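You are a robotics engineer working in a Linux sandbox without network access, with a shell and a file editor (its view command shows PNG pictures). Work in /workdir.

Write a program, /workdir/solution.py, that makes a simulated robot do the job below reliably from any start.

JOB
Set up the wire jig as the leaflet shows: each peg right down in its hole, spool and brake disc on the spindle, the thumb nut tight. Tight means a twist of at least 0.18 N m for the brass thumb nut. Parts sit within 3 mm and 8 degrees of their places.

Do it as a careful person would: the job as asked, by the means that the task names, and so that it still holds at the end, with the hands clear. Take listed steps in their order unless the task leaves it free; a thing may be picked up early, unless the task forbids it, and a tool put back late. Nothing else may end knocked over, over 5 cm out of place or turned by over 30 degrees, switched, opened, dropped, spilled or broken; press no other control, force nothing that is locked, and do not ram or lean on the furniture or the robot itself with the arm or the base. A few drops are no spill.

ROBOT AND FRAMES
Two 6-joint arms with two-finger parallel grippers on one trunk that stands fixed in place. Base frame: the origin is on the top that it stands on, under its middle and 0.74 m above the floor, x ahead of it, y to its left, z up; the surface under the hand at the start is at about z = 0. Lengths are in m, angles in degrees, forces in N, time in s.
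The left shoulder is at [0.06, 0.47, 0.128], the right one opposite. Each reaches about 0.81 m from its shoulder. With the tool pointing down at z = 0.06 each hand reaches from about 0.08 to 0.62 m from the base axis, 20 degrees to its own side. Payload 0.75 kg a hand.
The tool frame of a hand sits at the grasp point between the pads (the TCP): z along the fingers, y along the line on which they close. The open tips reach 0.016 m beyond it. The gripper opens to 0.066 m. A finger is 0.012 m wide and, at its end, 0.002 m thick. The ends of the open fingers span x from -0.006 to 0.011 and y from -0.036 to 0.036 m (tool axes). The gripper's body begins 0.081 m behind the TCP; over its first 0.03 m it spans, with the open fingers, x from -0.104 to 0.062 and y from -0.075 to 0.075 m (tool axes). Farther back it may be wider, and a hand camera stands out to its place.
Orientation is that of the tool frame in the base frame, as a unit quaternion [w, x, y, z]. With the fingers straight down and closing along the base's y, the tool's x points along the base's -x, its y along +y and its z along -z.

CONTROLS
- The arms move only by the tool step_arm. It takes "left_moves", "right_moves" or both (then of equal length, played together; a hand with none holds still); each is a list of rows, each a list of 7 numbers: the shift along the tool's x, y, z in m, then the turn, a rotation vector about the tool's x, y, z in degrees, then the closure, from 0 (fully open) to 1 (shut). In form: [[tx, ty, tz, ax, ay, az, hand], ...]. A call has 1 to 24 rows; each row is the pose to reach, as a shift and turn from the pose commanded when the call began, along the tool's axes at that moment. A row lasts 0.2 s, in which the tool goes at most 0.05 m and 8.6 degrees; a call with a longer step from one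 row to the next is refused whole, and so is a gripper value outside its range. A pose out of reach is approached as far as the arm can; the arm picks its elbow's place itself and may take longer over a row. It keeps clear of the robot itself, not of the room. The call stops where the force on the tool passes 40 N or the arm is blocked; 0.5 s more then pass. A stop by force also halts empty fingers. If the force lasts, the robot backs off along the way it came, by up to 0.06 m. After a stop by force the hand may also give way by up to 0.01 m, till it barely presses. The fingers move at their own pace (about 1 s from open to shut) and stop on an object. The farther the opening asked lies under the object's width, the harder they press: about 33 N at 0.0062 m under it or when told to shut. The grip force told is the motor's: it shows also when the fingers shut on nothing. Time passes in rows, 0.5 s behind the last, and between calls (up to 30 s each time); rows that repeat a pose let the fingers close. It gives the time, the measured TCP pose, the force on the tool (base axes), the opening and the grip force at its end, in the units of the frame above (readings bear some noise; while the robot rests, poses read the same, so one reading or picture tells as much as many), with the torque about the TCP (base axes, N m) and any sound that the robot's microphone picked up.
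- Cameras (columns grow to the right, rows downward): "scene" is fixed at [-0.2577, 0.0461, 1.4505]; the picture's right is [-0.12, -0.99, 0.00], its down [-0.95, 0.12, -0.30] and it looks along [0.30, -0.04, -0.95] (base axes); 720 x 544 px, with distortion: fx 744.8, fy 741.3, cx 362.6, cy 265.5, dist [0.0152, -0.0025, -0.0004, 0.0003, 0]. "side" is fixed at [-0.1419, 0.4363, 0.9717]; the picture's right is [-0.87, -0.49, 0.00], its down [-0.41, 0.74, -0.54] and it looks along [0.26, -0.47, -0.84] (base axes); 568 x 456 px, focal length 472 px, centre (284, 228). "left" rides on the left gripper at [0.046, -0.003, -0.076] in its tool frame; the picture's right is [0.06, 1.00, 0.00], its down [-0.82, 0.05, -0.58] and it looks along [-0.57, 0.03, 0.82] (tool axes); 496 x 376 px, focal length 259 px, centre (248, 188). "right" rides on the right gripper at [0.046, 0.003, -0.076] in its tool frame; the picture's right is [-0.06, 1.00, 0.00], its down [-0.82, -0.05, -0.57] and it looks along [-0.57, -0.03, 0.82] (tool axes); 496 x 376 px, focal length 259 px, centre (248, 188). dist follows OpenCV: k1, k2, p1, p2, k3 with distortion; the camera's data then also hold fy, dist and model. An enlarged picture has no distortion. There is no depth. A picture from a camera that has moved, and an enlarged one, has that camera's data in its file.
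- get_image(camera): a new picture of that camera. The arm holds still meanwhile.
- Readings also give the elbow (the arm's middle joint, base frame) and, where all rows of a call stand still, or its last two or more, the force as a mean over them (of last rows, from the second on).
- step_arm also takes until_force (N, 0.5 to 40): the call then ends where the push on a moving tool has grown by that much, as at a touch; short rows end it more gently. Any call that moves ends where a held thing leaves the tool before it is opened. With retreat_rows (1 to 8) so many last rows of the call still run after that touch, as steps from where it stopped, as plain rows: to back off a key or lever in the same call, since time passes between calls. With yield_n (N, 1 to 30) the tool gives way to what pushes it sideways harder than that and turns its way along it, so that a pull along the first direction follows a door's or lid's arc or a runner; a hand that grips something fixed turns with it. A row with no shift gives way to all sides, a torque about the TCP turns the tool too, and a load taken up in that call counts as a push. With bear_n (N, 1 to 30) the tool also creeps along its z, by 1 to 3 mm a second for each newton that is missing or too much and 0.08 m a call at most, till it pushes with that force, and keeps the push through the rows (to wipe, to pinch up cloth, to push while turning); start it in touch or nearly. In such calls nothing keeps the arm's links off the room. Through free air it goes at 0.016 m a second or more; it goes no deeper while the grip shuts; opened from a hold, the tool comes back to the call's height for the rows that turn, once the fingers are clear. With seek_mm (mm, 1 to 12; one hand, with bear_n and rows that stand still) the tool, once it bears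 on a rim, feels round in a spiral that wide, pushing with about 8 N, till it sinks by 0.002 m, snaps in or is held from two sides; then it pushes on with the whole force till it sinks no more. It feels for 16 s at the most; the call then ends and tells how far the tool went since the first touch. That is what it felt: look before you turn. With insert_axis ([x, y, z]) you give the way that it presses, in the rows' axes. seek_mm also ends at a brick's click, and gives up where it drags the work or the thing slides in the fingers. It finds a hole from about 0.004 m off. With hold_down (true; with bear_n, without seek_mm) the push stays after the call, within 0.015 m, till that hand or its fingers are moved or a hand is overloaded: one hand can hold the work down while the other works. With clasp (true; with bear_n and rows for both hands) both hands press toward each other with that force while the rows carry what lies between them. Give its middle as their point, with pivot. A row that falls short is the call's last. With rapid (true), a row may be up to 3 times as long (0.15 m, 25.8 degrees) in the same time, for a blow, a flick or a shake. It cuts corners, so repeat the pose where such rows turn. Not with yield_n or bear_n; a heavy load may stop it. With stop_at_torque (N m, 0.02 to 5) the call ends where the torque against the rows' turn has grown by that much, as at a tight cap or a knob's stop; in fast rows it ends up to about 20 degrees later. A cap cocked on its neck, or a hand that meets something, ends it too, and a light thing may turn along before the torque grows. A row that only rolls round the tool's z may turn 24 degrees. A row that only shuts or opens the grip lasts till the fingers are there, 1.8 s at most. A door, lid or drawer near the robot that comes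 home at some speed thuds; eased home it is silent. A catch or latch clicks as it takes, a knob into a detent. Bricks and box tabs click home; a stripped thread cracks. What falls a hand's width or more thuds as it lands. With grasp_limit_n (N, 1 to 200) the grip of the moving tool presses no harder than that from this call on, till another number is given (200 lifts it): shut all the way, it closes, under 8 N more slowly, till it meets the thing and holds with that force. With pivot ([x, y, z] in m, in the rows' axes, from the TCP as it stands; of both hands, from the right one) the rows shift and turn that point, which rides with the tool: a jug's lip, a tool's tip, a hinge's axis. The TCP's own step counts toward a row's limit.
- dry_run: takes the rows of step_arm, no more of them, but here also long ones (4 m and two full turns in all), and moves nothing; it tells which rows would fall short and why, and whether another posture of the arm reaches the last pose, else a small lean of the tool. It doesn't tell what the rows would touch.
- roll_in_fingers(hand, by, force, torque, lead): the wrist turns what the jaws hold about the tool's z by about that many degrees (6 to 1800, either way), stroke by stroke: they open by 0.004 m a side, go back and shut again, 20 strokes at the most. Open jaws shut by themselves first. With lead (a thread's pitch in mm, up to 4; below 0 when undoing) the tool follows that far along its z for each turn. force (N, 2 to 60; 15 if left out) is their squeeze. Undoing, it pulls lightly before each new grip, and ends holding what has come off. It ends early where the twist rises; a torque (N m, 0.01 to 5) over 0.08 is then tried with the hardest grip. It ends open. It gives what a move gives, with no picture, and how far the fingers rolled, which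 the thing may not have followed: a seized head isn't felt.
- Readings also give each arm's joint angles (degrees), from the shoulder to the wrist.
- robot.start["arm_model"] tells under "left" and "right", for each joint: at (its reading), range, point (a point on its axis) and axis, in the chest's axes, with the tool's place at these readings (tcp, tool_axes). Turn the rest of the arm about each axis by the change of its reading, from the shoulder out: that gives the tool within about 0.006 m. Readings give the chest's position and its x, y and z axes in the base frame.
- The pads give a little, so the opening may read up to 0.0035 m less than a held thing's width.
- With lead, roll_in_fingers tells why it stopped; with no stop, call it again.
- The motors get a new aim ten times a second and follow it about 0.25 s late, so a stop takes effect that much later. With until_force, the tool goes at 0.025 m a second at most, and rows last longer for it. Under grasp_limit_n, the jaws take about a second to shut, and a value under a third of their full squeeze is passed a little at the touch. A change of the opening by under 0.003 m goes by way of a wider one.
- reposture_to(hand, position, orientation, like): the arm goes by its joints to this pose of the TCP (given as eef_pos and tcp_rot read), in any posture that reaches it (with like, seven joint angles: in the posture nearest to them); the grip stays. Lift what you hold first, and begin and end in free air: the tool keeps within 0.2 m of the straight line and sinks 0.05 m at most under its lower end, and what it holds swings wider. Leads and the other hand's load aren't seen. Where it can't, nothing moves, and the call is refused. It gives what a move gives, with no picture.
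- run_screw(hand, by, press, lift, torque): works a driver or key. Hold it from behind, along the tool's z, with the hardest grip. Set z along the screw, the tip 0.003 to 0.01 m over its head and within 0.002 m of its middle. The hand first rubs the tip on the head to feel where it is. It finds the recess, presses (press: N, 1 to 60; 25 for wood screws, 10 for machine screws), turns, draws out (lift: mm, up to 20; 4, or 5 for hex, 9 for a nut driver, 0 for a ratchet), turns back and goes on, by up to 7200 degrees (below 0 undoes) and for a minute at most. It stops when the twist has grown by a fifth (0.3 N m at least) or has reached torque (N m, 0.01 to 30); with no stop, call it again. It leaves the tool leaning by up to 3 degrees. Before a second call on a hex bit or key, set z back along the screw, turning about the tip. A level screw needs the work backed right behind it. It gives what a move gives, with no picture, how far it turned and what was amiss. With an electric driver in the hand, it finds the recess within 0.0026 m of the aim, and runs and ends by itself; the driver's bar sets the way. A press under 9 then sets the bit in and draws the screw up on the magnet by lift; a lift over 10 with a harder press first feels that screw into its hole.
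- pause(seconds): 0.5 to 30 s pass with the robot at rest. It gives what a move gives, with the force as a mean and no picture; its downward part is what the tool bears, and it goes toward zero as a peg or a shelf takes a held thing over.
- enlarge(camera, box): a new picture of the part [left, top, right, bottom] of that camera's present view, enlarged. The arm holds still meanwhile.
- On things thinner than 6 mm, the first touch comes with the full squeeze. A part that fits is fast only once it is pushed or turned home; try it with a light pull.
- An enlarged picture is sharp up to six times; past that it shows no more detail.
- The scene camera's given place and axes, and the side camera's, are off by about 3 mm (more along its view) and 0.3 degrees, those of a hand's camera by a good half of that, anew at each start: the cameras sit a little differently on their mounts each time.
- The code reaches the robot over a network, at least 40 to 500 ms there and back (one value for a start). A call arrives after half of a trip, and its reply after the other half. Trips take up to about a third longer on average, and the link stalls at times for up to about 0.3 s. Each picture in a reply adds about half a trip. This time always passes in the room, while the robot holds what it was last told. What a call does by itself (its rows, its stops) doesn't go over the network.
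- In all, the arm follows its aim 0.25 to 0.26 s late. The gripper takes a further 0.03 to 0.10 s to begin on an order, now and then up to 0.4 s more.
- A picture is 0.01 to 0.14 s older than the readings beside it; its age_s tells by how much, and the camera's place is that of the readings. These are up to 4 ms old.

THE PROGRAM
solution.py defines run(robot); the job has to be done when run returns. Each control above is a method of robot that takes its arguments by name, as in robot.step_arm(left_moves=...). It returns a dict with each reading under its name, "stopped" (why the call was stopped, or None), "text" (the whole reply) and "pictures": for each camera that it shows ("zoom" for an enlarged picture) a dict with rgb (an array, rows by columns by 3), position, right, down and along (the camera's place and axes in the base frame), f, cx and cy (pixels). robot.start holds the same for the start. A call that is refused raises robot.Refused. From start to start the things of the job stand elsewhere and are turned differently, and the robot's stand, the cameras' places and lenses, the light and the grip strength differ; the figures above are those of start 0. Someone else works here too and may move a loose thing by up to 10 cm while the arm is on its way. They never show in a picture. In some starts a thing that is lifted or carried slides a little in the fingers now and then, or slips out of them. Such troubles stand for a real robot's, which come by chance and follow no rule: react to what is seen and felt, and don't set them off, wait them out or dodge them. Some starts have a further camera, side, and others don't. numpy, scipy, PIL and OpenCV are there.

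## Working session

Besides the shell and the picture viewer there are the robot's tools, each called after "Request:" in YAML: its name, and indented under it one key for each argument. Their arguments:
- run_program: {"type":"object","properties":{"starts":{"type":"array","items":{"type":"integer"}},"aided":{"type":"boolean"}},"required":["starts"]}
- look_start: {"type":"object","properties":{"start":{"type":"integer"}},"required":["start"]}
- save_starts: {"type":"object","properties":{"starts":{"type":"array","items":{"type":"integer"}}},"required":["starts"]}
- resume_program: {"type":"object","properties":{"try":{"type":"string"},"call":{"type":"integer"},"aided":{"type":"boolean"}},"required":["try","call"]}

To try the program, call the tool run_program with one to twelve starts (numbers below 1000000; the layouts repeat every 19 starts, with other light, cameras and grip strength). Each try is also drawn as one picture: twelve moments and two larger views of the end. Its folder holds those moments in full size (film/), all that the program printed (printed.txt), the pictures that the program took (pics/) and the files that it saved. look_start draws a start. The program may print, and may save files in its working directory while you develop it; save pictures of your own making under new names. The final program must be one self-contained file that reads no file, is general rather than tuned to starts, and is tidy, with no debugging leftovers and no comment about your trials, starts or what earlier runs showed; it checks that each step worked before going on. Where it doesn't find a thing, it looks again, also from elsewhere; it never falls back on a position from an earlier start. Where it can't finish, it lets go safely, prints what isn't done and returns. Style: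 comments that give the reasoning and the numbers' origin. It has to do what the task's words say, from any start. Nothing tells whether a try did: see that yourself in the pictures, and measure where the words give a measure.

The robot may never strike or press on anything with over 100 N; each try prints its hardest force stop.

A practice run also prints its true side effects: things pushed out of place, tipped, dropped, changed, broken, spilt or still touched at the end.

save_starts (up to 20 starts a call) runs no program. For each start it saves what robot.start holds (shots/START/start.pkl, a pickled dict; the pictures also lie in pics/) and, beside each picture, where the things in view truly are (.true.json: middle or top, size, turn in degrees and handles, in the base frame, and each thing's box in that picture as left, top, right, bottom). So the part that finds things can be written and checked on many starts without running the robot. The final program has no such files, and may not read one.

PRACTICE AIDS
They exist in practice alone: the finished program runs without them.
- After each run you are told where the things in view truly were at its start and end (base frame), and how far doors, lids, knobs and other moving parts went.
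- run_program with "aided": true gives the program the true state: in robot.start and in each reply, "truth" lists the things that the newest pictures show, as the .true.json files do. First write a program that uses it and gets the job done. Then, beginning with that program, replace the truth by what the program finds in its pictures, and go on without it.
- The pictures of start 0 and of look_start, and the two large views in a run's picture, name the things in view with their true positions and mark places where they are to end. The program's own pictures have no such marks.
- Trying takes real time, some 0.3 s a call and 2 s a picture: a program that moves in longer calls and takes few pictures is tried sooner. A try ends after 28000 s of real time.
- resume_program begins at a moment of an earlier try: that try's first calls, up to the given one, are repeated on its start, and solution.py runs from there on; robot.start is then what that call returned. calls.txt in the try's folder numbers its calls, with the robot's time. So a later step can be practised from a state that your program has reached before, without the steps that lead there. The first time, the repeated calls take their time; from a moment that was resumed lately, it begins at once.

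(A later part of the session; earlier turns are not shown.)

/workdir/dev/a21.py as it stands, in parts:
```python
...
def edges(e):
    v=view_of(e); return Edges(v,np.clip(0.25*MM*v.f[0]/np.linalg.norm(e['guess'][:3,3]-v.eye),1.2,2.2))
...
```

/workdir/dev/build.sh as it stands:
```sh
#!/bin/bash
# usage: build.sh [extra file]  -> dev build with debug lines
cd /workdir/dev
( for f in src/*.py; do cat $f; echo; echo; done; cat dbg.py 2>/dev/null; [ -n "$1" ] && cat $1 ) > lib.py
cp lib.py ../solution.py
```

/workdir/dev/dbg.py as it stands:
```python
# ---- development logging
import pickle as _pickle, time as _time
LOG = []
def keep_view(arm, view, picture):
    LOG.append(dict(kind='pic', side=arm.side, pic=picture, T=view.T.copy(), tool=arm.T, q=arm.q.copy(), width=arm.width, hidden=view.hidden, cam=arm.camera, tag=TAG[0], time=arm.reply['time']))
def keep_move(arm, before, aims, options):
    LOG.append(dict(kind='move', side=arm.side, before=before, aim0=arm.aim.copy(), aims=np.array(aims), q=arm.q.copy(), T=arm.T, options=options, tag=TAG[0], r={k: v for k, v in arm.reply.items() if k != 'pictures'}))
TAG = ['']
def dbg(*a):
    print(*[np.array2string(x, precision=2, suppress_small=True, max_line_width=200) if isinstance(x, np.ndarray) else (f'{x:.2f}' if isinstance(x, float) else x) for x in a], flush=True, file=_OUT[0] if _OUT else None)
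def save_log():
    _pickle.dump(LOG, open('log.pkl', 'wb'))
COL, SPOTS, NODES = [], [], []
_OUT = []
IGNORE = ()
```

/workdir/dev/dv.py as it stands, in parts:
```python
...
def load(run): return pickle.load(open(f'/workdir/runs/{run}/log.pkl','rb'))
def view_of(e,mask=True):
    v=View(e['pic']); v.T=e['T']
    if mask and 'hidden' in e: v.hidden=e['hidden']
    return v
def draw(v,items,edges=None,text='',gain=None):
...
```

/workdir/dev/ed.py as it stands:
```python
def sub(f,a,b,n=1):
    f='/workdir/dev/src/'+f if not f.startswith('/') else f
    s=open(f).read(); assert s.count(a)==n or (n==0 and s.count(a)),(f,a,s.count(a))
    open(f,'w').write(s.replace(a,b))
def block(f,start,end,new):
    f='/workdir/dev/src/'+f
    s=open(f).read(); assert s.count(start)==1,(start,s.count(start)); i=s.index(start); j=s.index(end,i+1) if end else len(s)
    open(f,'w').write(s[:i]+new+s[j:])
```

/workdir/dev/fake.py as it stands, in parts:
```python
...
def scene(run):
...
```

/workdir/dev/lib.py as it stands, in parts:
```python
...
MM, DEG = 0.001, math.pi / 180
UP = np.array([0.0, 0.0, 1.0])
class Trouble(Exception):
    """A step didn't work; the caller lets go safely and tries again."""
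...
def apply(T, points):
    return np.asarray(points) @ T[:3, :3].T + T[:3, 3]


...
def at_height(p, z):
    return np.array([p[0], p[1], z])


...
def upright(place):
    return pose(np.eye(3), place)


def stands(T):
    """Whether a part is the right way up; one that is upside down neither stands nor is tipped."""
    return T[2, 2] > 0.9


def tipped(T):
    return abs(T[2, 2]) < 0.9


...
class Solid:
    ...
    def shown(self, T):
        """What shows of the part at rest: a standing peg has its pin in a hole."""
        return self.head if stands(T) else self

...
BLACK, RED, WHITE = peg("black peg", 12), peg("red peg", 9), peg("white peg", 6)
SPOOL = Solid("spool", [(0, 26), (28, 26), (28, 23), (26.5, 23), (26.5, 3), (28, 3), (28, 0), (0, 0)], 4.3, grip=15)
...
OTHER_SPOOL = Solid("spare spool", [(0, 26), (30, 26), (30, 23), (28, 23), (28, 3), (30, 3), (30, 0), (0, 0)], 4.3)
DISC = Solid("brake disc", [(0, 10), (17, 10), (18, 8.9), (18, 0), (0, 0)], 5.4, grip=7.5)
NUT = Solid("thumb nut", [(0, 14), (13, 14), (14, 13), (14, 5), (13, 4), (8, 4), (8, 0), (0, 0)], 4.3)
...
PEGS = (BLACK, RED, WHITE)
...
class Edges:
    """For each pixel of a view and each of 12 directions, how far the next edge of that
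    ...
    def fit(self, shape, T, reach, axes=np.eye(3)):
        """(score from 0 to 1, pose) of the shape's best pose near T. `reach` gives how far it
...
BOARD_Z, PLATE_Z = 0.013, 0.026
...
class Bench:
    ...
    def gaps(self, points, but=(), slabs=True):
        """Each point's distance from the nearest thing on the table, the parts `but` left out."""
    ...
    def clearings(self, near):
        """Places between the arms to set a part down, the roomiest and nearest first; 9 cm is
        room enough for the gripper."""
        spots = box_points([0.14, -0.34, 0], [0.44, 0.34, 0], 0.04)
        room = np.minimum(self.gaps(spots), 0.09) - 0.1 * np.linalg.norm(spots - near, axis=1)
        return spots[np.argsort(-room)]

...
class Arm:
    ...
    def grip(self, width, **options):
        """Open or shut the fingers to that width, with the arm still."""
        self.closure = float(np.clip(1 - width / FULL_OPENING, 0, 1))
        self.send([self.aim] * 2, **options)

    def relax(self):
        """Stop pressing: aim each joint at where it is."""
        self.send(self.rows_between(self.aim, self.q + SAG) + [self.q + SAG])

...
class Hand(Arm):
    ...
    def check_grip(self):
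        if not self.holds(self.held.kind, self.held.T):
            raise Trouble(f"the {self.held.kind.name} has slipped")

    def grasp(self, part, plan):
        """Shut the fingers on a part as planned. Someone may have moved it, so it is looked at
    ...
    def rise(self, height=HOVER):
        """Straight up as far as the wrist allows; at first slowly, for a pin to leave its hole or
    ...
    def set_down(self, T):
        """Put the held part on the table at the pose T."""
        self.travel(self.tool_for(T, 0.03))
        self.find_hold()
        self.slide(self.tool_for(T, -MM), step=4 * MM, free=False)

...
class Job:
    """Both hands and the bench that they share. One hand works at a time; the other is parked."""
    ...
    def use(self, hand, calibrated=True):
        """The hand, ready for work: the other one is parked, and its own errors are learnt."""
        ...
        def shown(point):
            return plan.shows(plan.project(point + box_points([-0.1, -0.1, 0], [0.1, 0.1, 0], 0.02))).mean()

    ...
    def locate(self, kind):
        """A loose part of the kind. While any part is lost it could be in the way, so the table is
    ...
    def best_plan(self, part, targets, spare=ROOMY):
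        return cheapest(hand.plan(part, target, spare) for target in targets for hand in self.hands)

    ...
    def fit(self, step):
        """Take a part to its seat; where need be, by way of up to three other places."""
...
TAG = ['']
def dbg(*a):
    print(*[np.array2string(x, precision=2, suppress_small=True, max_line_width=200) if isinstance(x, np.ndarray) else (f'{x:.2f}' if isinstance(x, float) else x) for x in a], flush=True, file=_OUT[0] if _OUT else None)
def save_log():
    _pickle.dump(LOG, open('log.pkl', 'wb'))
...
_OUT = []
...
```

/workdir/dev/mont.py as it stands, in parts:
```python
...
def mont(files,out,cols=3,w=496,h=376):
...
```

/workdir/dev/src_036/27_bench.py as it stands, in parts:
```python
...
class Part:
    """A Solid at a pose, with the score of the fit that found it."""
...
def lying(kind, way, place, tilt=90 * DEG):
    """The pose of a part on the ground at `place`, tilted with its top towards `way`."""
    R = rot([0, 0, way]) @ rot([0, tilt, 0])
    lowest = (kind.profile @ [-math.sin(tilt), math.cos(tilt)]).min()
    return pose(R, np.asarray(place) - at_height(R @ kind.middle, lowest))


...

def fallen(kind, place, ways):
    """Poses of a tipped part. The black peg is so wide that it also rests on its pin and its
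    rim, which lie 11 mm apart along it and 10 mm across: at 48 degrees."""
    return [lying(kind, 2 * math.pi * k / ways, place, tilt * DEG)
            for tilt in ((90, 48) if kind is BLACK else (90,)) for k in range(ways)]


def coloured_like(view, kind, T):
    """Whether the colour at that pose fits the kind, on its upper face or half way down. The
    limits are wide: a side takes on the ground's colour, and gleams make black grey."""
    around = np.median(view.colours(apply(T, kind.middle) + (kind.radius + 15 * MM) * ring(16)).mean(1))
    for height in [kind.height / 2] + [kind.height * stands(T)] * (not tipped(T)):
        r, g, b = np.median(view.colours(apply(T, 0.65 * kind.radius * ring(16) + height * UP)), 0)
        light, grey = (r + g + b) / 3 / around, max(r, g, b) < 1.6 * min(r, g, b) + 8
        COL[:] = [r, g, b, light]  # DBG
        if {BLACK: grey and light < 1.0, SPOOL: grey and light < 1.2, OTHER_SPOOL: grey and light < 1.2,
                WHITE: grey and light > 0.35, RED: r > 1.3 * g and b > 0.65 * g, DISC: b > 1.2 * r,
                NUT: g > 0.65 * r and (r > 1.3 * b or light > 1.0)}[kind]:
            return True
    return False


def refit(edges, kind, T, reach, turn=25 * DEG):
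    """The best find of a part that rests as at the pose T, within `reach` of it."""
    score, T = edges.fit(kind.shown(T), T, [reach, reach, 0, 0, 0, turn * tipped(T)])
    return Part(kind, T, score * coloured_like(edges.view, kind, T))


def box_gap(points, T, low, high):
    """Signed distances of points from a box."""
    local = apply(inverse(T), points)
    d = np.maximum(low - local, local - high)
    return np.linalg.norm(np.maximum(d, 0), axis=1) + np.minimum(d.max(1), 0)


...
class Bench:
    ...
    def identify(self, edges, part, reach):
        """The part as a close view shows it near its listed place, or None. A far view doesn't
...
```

View /tmp/m.png

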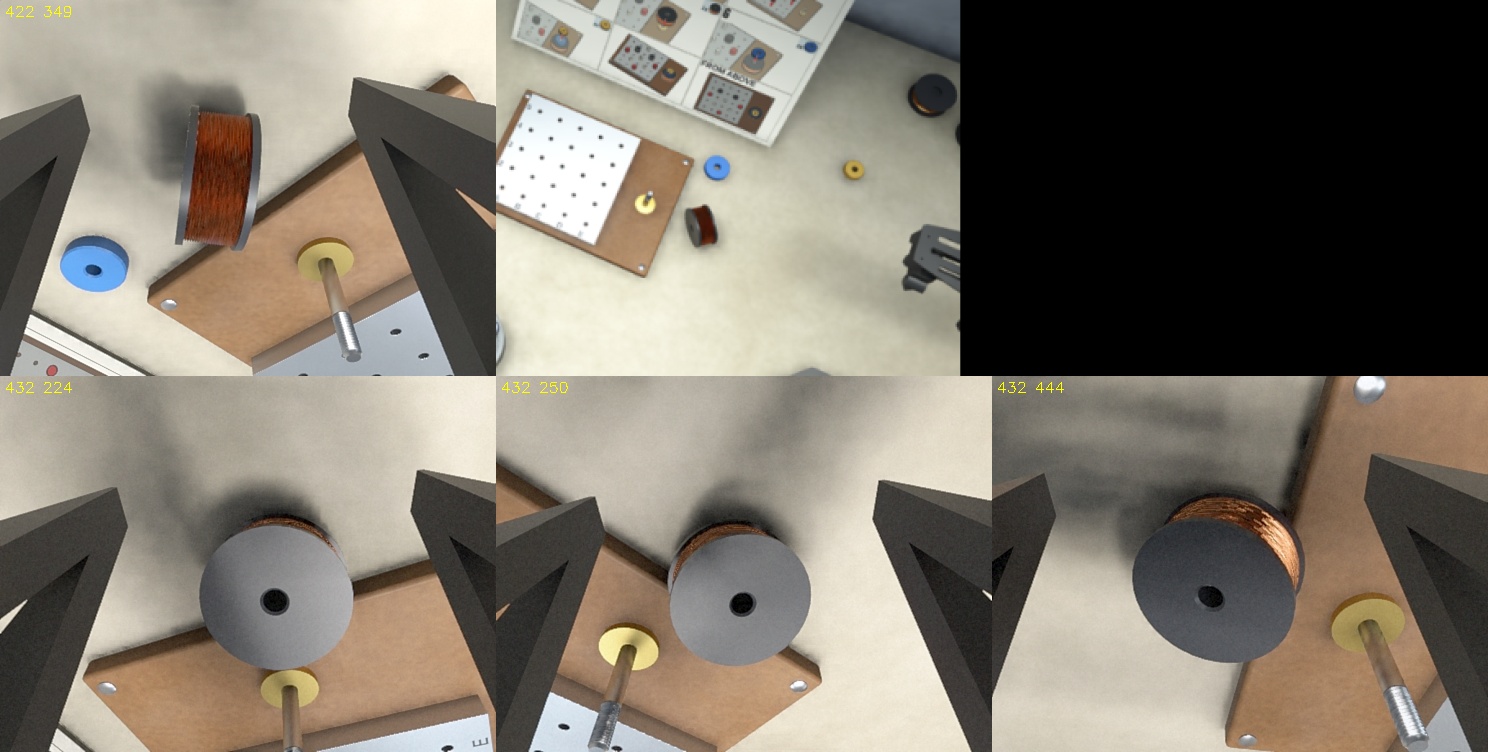

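```bash
cd /workdir/dev; python3 - <<'P'
from ed import *
block('27_bench.py','def fallen(kind','def coloured_like','''def fallen(kind, place, ways):
    """Poses of a tipped part. The black peg is so wide that it also rests on its pin and its rim,
    which lie 11 mm apart along it and 10 mm across: at 48 degrees. A flat part may lean on an edge."""
    tilts = (90, 48) if kind is BLACK else (90,) if kind in PEGS else (90, 42, 20)
    return [lying(kind, 2 * math.pi * k / ways, place, tilt * DEG) for tilt in tilts for k in range(ways)]


''')
sub('27_bench.py','''        if {BLACK: grey and light < 1.0, SPOOL: grey and light < 1.2, OTHER_SPOOL: grey and light < 1.2,
                WHITE: grey and light > 0.35, RED: r > 1.3 * g and b > 0.65 * g, DISC: b > 1.2 * r,
                NUT: g > 0.65 * r and (r > 1.3 * b or light > 1.0)}[kind]:''',
'''        flange, wire = grey and light < 1.2, tipped(T) and r > 1.3 * b
        if {BLACK: grey and light < 1.0, WHITE: grey and light > 0.35, RED: r > 1.3 * g and b > 0.65 * g,
                SPOOL: flange or wire, OTHER_SPOOL: flange, DISC: b > 1.2 * r,
                NUT: g > 0.65 * r and (r > 1.3 * b or light > 1.0)}[kind]:''')
block('27_bench.py','def refit(','def box_gap','''def refit(edges, kind, T, reach, turn=25 * DEG):
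    """The best find of a part that rests as at the pose T, within `reach` of it. How steeply a
    part leans is fitted too; that freedom makes a chance match likelier, so it costs a tenth."""
    leaning = kind not in PEGS and 0.1 < T[2, 2] < 0.999
    slant = 12 * DEG * leaning
    score, T = edges.fit(kind.shown(T), T, [reach, reach, slant * kind.radius, slant, slant, turn * tipped(T)])
    return Part(kind, T, score * (1 - 0.1 * leaning) * coloured_like(edges.view, kind, T))


''')
P
./build.sh run.py; cat fake.py; cat > b23.py <<'P'
from fake import *
import time
ims=[]
for run in ('038_start422','038_start432'):
    J,B,th=scene(run)
    L=load(run); P=[e for e in L if e['kind']=='pic' and e.get('part')=='spool' and e['tag']=='locate']
    for e in P[2:]:
        v=view_of(e); T=e['guess']; E=Edges(v,np.clip(0.25*MM*v.f[0]/np.linalg.norm(T[:3,3]-v.eye),1.2,2.2)); t=time.time()
        p=B.identify(E,Part(SPOOL,T,.4),.014)
        print(run,round(time.time()-t,1),p and (round(p.score,2),(p.middle*1e3).round(1),p.T[:3,2].round(2)))
        ims.append(draw(v,[(SPOOL,p.T)] if p else []))
mont(ims,'/tmp/m.png',4,372,282)
P
python3 b23.py | grep -v "^plan"
```

```text
from dv import *
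import json,glob,lib
class R: pass
def job_at(s,done=True):
    r=R(); r.start=pickle.load(open(f'/workdir/shots/{s}/start.pkl','rb')); J=Job(r); B=J.bench
    th=json.load(open(glob.glob(f'/workdir/shots/{s}/pics/*scene.true.json')[0]))['things']
    B.leaflet=find_leaflet(J.fixed['scene'])
    if B.leaflet is None: B.leaflet=find_leaflet(J.fixed['side'])
    return J,B,th
import re,os
def scene(run):
    s=int(run.split('start')[1])%19; J,B,th=job_at(s)
    l=[l for l in open(f'/workdir/runs/{run}/dbg.txt') if l.startswith('jig')][-1]
    n=[float(v) for v in re.findall(r'-?\d+\.?\d*',l)]; B.jig=pose(rot([0,0,n[-1]*DEG]),np.array(n[-4:-1])*MM)
    b=[t for t in th if t['name']=='peg block'][0]; B.block=pose(rot([0,0,b['yaw']*DEG]),at_height(b['centre'],BLOCK_Z))
    pat={16:BLACK,18:BLACK,10:RED,14:RED,2:RED,22:WHITE,12:WHITE,6:WHITE,8:WHITE}
    J.steps=[Part(k,upright(B.holes[h])) for h,k in pat.items()]; z=COLLAR_Z
    for k in (SPOOL,DISC,NUT): J.steps.append(Part(k,upright(at_height(B.spindle[:3,3],z)))); z+=k.height
    return J,B,th
leaflet 0.56 [0.23, 0.26, 0.26, 0.52]
identify spool [0.52 0.03 0.03 0.07 0.12 0.48 0.07 0.03 0.08 0.47 0.04 0.03 0.   0.09 0.05 0.07 0.09 0.07 0.   0.04 0.06 0.08 0.06 0.   0.05 0.04] [ 1.4 -0.8  0. ] 0.00 28.00
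038_start422 4.7 (np.float64(0.52), array([ 269. , -224.8,   28. ]), array([ 0.62, -0.79,  0.  ]))
leaflet 0.75 [0.74, 0.74, 0.74, 0.74]
identify spool [0.21 0.21 0.08 0.16 0.14 0.06 0.09 0.16 0.18 0.08 0.18 0.1  0.11 0.16 0.26 0.47 0.37 0.32 0.27 0.23 0.22 0.13 0.26 0.58 0.64 0.5 ] [-2.56  1.74  7.65] 0.94 8.40
038_start432 5.5 (np.float64(0.64), array([ 156.2, -156.7,   20.7]), array([ 0.01, -0.33,  0.94]))
identify spool [0.22 0.22 0.15 0.1  0.17 0.19 0.13 0.11 0.17 0.21 0.34 0.19 0.11 0.16 0.18 0.27 0.4  0.44 0.37 0.12 0.2  0.18 0.31 0.48 0.63 0.62] [-0.58  1.91  7.19] 0.96 7.74
038_start432 5.0 (np.float64(0.63), array([ 156.4, -156.9,   20.2]), array([ 0.03, -0.29,  0.96]))
identify spool [0.18 0.18 0.17 0.12 0.11 0.16 0.16 0.13 0.11 0.15 0.11 0.14 0.19 0.31 0.22 0.26 0.23 0.21 0.27 0.17 0.17 0.27 0.31 0.41 0.43 0.37] [-2.69  1.68  8.13] 0.96 8.67
038_start432 5.2 None
identify spool [0.22 0.22 0.09 0.16 0.17 0.1  0.1  0.15 0.16 0.09 0.17 0.12 0.13 0.16 0.26 0.46 0.4  0.33 0.26 0.23 0.18 0.17 0.26 0.58 0.59 0.52] [-2.14  1.5   8.18] 0.94 8.95
038_start432 4.8 (np.float64(0.59), array([ 156.6, -156.9,   21.2]), array([ 0.01, -0.34,  0.94]))
identify spool [0.14 0.14 0.14 0.09 0.16 0.18 0.12 0.1  0.18 0.2  0.37 0.18 0.11 0.14 0.16 0.27 0.36 0.36 0.32 0.12 0.18 0.15 0.27 0.43 0.62 0.57] [-0.72  2.54  7.73] 0.95 8.38
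038_start432 4.9 (np.float64(0.62), array([ 157.1, -156.6,   20.7]), array([ 0.01, -0.31,  0.95]))
identify spool [0.21 0.21 0.17 0.13 0.09 0.16 0.16 0.14 0.11 0.15 0.12 0.15 0.18 0.3  0.26 0.3  0.26 0.19 0.19 0.16 0.2  0.28 0.3  0.47 0.54 0.42] [-1.96  1.55  7.4 ] 0.95 8.05
038_start432 5.2 (np.float64(0.54), array([ 156.8, -156.9,   20.4]), array([ 0.01, -0.31,  0.95]))
identify spool [0.19 0.19 0.08 0.15 0.17 0.09 0.1  0.15 0.16 0.11 0.19 0.1  0.12 0.16 0.23 0.42 0.4  0.3  0.27 0.22 0.19 0.24 0.31 0.61 0.6  0.49] [0.28 2.51 8.06] 0.95 8.71
038_start432 4.8 (np.float64(0.61), array([ 156.7, -157. ,   21.1]), array([-0.04, -0.31,  0.95]))
```

```bash
cd /workdir/dev; cat > x_lean.py <<'P'
_run = run
def run(robot):
  _OUT.append(open('dbg.txt','w'))
  dice=np.random.default_rng(int(abs(robot.start['left_eef_pos'][0])*1e4)+SEED)
  todo={SPOOL:[['lean','side'],['side','lean']][int(dice.integers(2))], DISC:['lean'], NUT:['lean']}
  olddo, oldfit = Job.do, Job.fit
  Job.do=lambda j,step,fresh=True: True if step.kind in PEGS else olddo(j,step,fresh)
  def fit(j,step):
    kind,B=step.kind,j.bench
    if not todo[kind]: return oldfit(j,step)
    part=j.locate(kind); how=todo[kind].pop(); plan=None
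    for _ in range(30):
        if how=='side' and stands(part.T): target=lying(kind,dice.uniform(0,6.28),B.clearings(part.middle)[int(dice.integers(6))])
        else:
            out=dice.uniform(.15,.6)*kind.radius
            p=[[0.168+out,dice.uniform(-.07,.07),0],[dice.uniform(.1,.15),-0.1-out,0],[dice.uniform(.1,.15),0.092+out,0]][int(dice.integers(3))]
            target=upright(at_height(apply(B.jig,p),BOARD_Z+3*MM))
            if B.gaps(target[:3,3][None]+.01*UP,but=[part],slabs=False)[0]<kind.radius+.012: continue
        plan=j.best_plan(part,[target])
        if plan: break
    if not plan: raise Trouble('test: no plan '+how)
    h=j.use(plan.hand); TAG[0]='pick'; h.grasp(part,plan); B.loose.remove(part); h.rise(); h.check_grip()
    h.set_down(plan.put); h.relax(); h.grip(h.width+.014); h.held=None; h.rise()
    dbg('DROP',kind.name,how,plan.put[:3,3]*1e3); raise Trouble(f'(test) {kind.name} {how}')
  Job.fit=fit
  try: _run(robot)
  finally: save_log()
SEED=1
P
./build.sh x_lean.py; python3 -c "
import sys; sys.path.insert(0,'/workdir'); import solution"
```

```text
(no output)
```

Request:
run_program:
  starts: [437,438,439,441,443,446]

```text
start 437: the program ran to its end; ended at 795 s after 443 calls; force stops 0; side effects: none; picture: runs/039_start437/film.png
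truly, at the start (base frame, m): large black peg middle [0.145, 0.293, 0.025], turned -115.0 degrees; large black peg middle [0.149, 0.181, 0.025], turned -115.0 degrees; medium red peg middle [0.078, 0.268, 0.025], turned -115.0 degrees; medium red peg middle [0.19, 0.272, 0.025], turned -115.0 degrees; medium red peg middle [0.103, 0.202, 0.025], turned -115.0 degrees; small white peg middle [0.099, 0.314, 0.025], turned -115.0 degrees; small white peg middle [0.169, 0.227, 0.025], turned -115.0 degrees; small white peg middle [0.058, 0.223, 0.025], turned -115.0 degrees; small white peg middle [0.124, 0.248, 0.025], turned -115.0 degrees; jig wire spool middle [0.017, -0.218, 0.013], turned -88.0 degrees; brake disc middle [0.195, -0.263, 0.005], turned 74.0 degrees; brass thumb nut middle [0.122, -0.251, 0.007], turned 94.0 degrees; brass wire spool middle [0.48, -0.545, 0.013], turned -90.0 degrees; copper wire spool middle [0.51, -0.465, 0.013], turned -90.0 degrees; peg block middle [0.124, 0.248, 0.011], turned -115.0 degrees
truly, at the end (base frame, m): large black peg middle [0.145, 0.293, 0.025], turned -115.0 degrees; large black peg middle [0.149, 0.181, 0.025], turned -115.0 degrees; medium red peg middle [0.078, 0.268, 0.025], turned -115.0 degrees; medium red peg middle [0.19, 0.272, 0.025], turned -115.0 degrees; medium red peg middle [0.103, 0.202, 0.025], turned -115.0 degrees; small white peg middle [0.099, 0.314, 0.025], turned -115.0 degrees; small white peg middle [0.169, 0.227, 0.025], turned -115.0 degrees; small white peg middle [0.058, 0.223, 0.025], turned -115.0 degrees; small white peg middle [0.124, 0.248, 0.025], turned -115.0 degrees; jig wire spool middle [0.175, -0.143, 0.031], turned 141.0 degrees; brake disc middle [0.175, -0.143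, 0.049], turned 178.0 degrees; brass thumb nut middle [0.175, -0.143, 0.061], turned -80.0 degrees; peg block middle [0.124, 0.248, 0.011], turned -115.0 degrees; brass wire spool middle [0.48, -0.545, 0.013], turned -90.0 degrees; copper wire spool middle [0.51, -0.465, 0.013], turned -90.0 degrees
Trouble: (test) spool side.
Trouble: (test) spool lean.
Trouble: (test) brake disc lean.
Trouble: (test) thumb nut lean.
Not done: black peg, black peg, red peg, red peg, red peg, white peg, white peg, white peg, white peg

start 438: the program ran to its end; ended at 1270 s after 661 calls; force stops 0; side effects: none; picture: runs/039_start438/film.png
truly, at the start (base frame, m): large black peg middle [0.134, 0.288, 0.025], turned -69.0 degrees; large black peg middle [0.217, 0.213, 0.025], turned -69.0 degrees; medium red peg middle [0.105, 0.223, 0.025], turned -69.0 degrees; medium red peg middle [0.18, 0.306, 0.025], turned -69.0 degrees; medium red peg middle [0.17, 0.194, 0.025], turned -69.0 degrees; small white peg middle [0.087, 0.269, 0.025], turned -69.0 degrees; small white peg middle [0.198, 0.259, 0.025], turned -69.0 degrees; small white peg middle [0.123, 0.176, 0.025], turned -69.0 degrees; small white peg middle [0.152, 0.241, 0.025], turned -69.0 degrees; jig wire spool middle [0.061, -0.322, 0.013], turned 29.0 degrees; brake disc middle [0.253, -0.23, 0.005], turned 168.0 degrees; brass thumb nut middle [0.326, -0.271, 0.007], turned 61.0 degrees; brass wire spool middle [0.53, -0.545, 0.013], turned -90.0 degrees; copper wire spool middle [0.56, -0.465, 0.013], turned -90.0 degrees; peg block middle [0.152, 0.241, 0.011], turned -69.0 degrees
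truly, at the end (base frame, m): large black peg middle [0.134, 0.288, 0.025], turned -69.0 degrees; large black peg middle [0.217, 0.213, 0.025], turned -69.0 degrees; medium red peg middle [0.105, 0.223, 0.025], turned -69.0 degrees; medium red peg middle [0.18, 0.306, 0.025], turned -69.0 degrees; medium red peg middle [0.17, 0.194, 0.025], turned -69.0 degrees; small white peg middle [0.087, 0.269, 0.025], turned -69.0 degrees; small white peg middle [0.198, 0.259, 0.025], turned -69.0 degrees; small white peg middle [0.123, 0.176, 0.025], turned -69.0 degrees; small white peg middle [0.152, 0.241, 0.025], turned -69.0 degrees; jig wire spool middle [0.225, -0.143, 0.031], turned 46.0 degrees; brake disc middle [0.225, -0.143, 0.049], turned -104.0 degrees; brass thumb nut middle [0.329, -0.156, 0.013], turned 81.0 degrees; peg block middle [0.152, 0.241, 0.011], turned -69.0 degrees; brass wire spool middle [0.53, -0.545, 0.013], turned -90.0 degrees; copper wire spool middle [0.56, -0.465, 0.013], turned -90.0 degrees
Trouble: (test) spool side.
Trouble: no spool is to be found.
Trouble: (test) spool lean.
Trouble: (test) brake disc lean.
Trouble: (test) thumb nut lean.
Trouble: no thumb nut is to be found.
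Trouble: no thumb nut is to be found.
Trouble: no thumb nut is to be found.
Trouble: no thumb nut is to be found.
Trouble: no thumb nut is to be found.
Not done: black peg, black peg, red peg, red peg, red peg, white peg, white peg, white peg, white peg, thumb nut

start 439: the program ran to its end; ended at 920 s after 459 calls; force stops 0; side effects: none; picture: runs/039_start439/film.png
truly, at the start (base frame, m): large black peg middle [0.212, 0.263, 0.025], turned -55.0 degrees; large black peg middle [0.31, 0.21, 0.025], turned -55.0 degrees; medium red peg middle [0.199, 0.194, 0.025], turned -55.0 degrees; medium red peg middle [0.253, 0.292, 0.025], turned -55.0 degrees; medium red peg middle [0.269, 0.181, 0.025], turned -55.0 degrees; small white peg middle [0.171, 0.235, 0.025], turned -55.0 degrees; small white peg middle [0.282, 0.251, 0.025], turned -55.0 degrees; small white peg middle [0.228, 0.153, 0.025], turned -55.0 degrees; small white peg middle [0.24, 0.222, 0.025], turned -55.0 degrees; jig wire spool middle [0.138, -0.297, 0.013], turned 58.0 degrees; brake disc middle [0.311, -0.248, 0.005], turned -176.0 degrees; brass thumb nut middle [0.294, -0.355, 0.007], turned 155.0 degrees; leaflet middle [0.55, -0.045, 0.133], turned -87.0 degrees; peg block middle [0.24, 0.222, 0.011], turned -55.0 degrees
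truly, at the end (base frame, m): large black peg middle [0.212, 0.263, 0.025], turned -55.0 degrees; large black peg middle [0.31, 0.21, 0.025], turned -55.0 degrees; medium red peg middle [0.199, 0.194, 0.025], turned -55.0 degrees; medium red peg middle [0.253, 0.292, 0.025], turned -55.0 degrees; medium red peg middle [0.269, 0.181, 0.025], turned -55.0 degrees; small white peg middle [0.171, 0.235, 0.025], turned -55.0 degrees; small white peg middle [0.282, 0.251, 0.025], turned -55.0 degrees; small white peg middle [0.228, 0.153, 0.025], turned -55.0 degrees; small white peg middle [0.24, 0.222, 0.025], turned -55.0 degrees; jig wire spool middle [0.325, -0.143, 0.031], turned 77.0 degrees; brake disc middle [0.325, -0.143, 0.049], turned -122.0 degrees; brass thumb nut middle [0.435, -0.165, 0.014], turned -95.0 degrees; peg block middle [0.24, 0.222, 0.011], turned -55.0 degrees
Trouble: (test) spool side.
Trouble: (test) spool lean.
Trouble: (test) brake disc lean.
Trouble: (test) thumb nut lean.
Trouble: no thumb nut is to be found.
Trouble: the thumb nut can't be reached as it lies.
Trouble: the thumb nut can't be reached as it lies.
Trouble: the thumb nut can't be reached as it lies.
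Trouble: the thumb nut can't be reached as it lies.
Not done: black peg, black peg, red peg, red peg, red peg, white peg, white peg, white peg, white peg, thumb nut

start 441: the program ran to its end; ended at 881 s after 508 calls; force stops 0; side effects: none; picture: runs/039_start441/film.png
truly, at the start (base frame, m): large black peg middle [0.204, 0.292, 0.025], turned -121.0 degrees; large black peg middle [0.196, 0.181, 0.025], turned -121.0 degrees; medium red peg middle [0.135, 0.274, 0.025], turned -121.0 degrees; medium red peg middle [0.247, 0.267, 0.025], turned -121.0 degrees; medium red peg middle [0.153, 0.206, 0.025], turned -121.0 degrees; small white peg middle [0.161, 0.317, 0.025], turned -121.0 degrees; small white peg middle [0.221, 0.224, 0.025], turned -121.0 degrees; small white peg middle [0.11, 0.231, 0.025], turned -121.0 degrees; small white peg middle [0.178, 0.249, 0.025], turned -121.0 degrees; jig wire spool middle [0.254, -0.267, 0.013], turned -134.0 degrees; brake disc middle [0.373, -0.217, 0.005], turned 152.0 degrees; brass thumb nut middle [0.451, -0.396, 0.007], turned -131.0 degrees; leaflet middle [0.534, -0.067, 0.133], turned -91.0 degrees; peg block middle [0.178, 0.249, 0.011], turned -121.0 degrees
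truly, at the end (base frame, m): large black peg middle [0.204, 0.292, 0.025], turned -121.0 degrees; large black peg middle [0.196, 0.181, 0.025], turned -121.0 degrees; medium red peg middle [0.135, 0.274, 0.025], turned -121.0 degrees; medium red peg middle [0.247, 0.267, 0.025], turned -121.0 degrees; medium red peg middle [0.153, 0.206, 0.025], turned -121.0 degrees; small white peg middle [0.161, 0.317, 0.025], turned -121.0 degrees; small white peg middle [0.221, 0.224, 0.025], turned -121.0 degrees; small white peg middle [0.11, 0.231, 0.025], turned -121.0 degrees; small white peg middle [0.178, 0.249, 0.025], turned -121.0 degrees; jig wire spool middle [0.275, -0.143, 0.031], turned 71.0 degrees; brake disc middle [0.275, -0.143, 0.049], turned 60.0 degrees; brass thumb nut middle [0.275, -0.143, 0.061], turned 102.0 degrees; peg block middle [0.178, 0.249, 0.011], turned -121.0 degrees; brass wire spool middle [0.58, -0.545, 0.013], turned -90.0 degrees; copper wire spool middle [0.61, -0.465, 0.013], turned -90.0 degrees
Trouble: (test) spool side.
Trouble: (test) spool lean.
Trouble: (test) brake disc lean.
Trouble: (test) thumb nut lean.
Trouble: the thumb nut is no longer where it was.
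Not done: black peg, black peg, red peg, red peg, red peg, white peg, white peg, white peg, white peg

start 443: the program ran to its end; ended at 715 s after 364 calls; force stops 0; side effects: none; picture: runs/039_start443/film.png
truly, at the start (base frame, m): large black peg middle [0.308, 0.407, 0.025], turned -87.0 degrees; large black peg middle [0.363, 0.31, 0.025], turned -87.0 degrees; medium red peg middle [0.261, 0.355, 0.025], turned -87.0 degrees; medium red peg middle [0.358, 0.41, 0.025], turned -87.0 degrees; medium red peg middle [0.313, 0.307, 0.025], turned -87.0 degrees; small white peg middle [0.258, 0.405, 0.025], turned -87.0 degrees; small white peg middle [0.361, 0.36, 0.025], turned -87.0 degrees; small white peg middle [0.263, 0.305, 0.025], turned -87.0 degrees; small white peg middle [0.311, 0.357, 0.025], turned -87.0 degrees; jig wire spool middle [0.172, -0.123, 0.013], turned 13.0 degrees; brake disc middle [0.323, -0.167, 0.005], turned -175.0 degrees; brass thumb nut middle [0.215, -0.211, 0.007], turned -152.0 degrees; brass wire spool middle [0.53, -0.445, 0.013], turned -90.0 degrees; copper wire spool middle [0.56, -0.365, 0.013], turned -90.0 degrees; peg block middle [0.311, 0.357, 0.011], turned -87.0 degrees; stepped side panel middle [0.355, -0.823, 0.106], turned -90.0 degrees
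truly, at the end (base frame, m): large black peg middle [0.308, 0.407, 0.025], turned -87.0 degrees; large black peg middle [0.363, 0.31, 0.025], turned -87.0 degrees; medium red peg middle [0.261, 0.355, 0.025], turned -87.0 degrees; medium red peg middle [0.358, 0.41, 0.025], turned -87.0 degrees; medium red peg middle [0.313, 0.307, 0.025], turned -87.0 degrees; small white peg middle [0.258, 0.405, 0.025], turned -87.0 degrees; small white peg middle [0.361, 0.36, 0.025], turned -87.0 degrees; small white peg middle [0.263, 0.305, 0.025], turned -87.0 degrees; small white peg middle [0.311, 0.357, 0.025], turned -87.0 degrees; jig wire spool middle [0.225, -0.043, 0.031], turned -48.0 degrees; brake disc middle [0.225, -0.043, 0.049], turned -70.0 degrees; brass thumb nut middle [0.225, -0.043, 0.061], turned -153.0 degrees; peg block middle [0.311, 0.357, 0.011], turned -87.0 degrees; brass wire spool middle [0.53, -0.445, 0.013], turned -90.0 degrees; black earring card middle [0.221, -0.793, 0.039], turned -90.0 degrees; brown earring card middle [0.181, -0.793, 0.039], turned -90.0 degrees
Trouble: (test) spool side.
Trouble: (test) spool lean.
Trouble: (test) brake disc lean.
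Trouble: the right arm was stopped: stopped in row 1 (right hand): the held thing left the tool; the commanded pose is now the measured one.
Not done: black peg, black peg, red peg, red peg, red peg, white peg, white peg, white peg, white peg

start 446: the program ran to its end; ended at 987 s after 504 calls; force stops 0; side effects: none; picture: runs/039_start446/film.png
truly, at the start (base frame, m): large black peg middle [0.287, 0.274, 0.025], turned -74.0 degrees; large black peg middle [0.363, 0.192, 0.025], turned -74.0 degrees; medium red peg middle [0.253, 0.213, 0.025], turned -74.0 degrees; medium red peg middle [0.336, 0.288, 0.025], turned -74.0 degrees; medium red peg middle [0.315, 0.178, 0.025], turned -74.0 degrees; small white peg middle [0.239, 0.261, 0.025], turned -74.0 degrees; small white peg middle [0.349, 0.24, 0.025], turned -74.0 degrees; small white peg middle [0.267, 0.165, 0.025], turned -74.0 degrees; small white peg middle [0.301, 0.226, 0.025], turned -74.0 degrees; jig wire spool middle [0.098, -0.264, 0.013], turned -166.0 degrees; brake disc middle [0.275, -0.254, 0.005], turned 49.0 degrees; brass thumb nut middle [0.324, -0.351, 0.007], turned 131.0 degrees; brass wire spool middle [0.53, -0.545, 0.013], turned -90.0 degrees; copper wire spool middle [0.56, -0.465, 0.013], turned -90.0 degrees; peg block middle [0.301, 0.226, 0.011], turned -74.0 degrees
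truly, at the end (base frame, m): large black peg middle [0.287, 0.274, 0.025], turned -74.0 degrees; large black peg middle [0.363, 0.192, 0.025], turned -74.0 degrees; medium red peg middle [0.253, 0.213, 0.025], turned -74.0 degrees; medium red peg middle [0.336, 0.288, 0.025], turned -74.0 degrees; medium red peg middle [0.315, 0.178, 0.025], turned -74.0 degrees; small white peg middle [0.239, 0.261, 0.025], turned -74.0 degrees; small white peg middle [0.349, 0.24, 0.025], turned -74.0 degrees; small white peg middle [0.267, 0.165, 0.025], turned -74.0 degrees; small white peg middle [0.301, 0.226, 0.025], turned -74.0 degrees; jig wire spool middle [0.225, -0.143, 0.031], turned 0.0 degrees; brake disc middle [0.225, -0.143, 0.049], turned -57.0 degrees; brass thumb nut middle [0.225, -0.143, 0.061], turned 112.0 degrees; peg block middle [0.301, 0.226, 0.011], turned -74.0 degrees; brass wire spool middle [0.53, -0.545, 0.013], turned -90.0 degrees; copper wire spool middle [0.56, -0.465, 0.013], turned -90.0 degrees
Trouble: (test) spool lean.
Trouble: the right arm fell short.
Trouble: the spool is no longer where it was.
Trouble: (test) brake disc lean.
Trouble: (test) thumb nut lean.
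Not done: black peg, black peg, red peg, red peg, red peg, white peg, white peg, white peg, white peg
```

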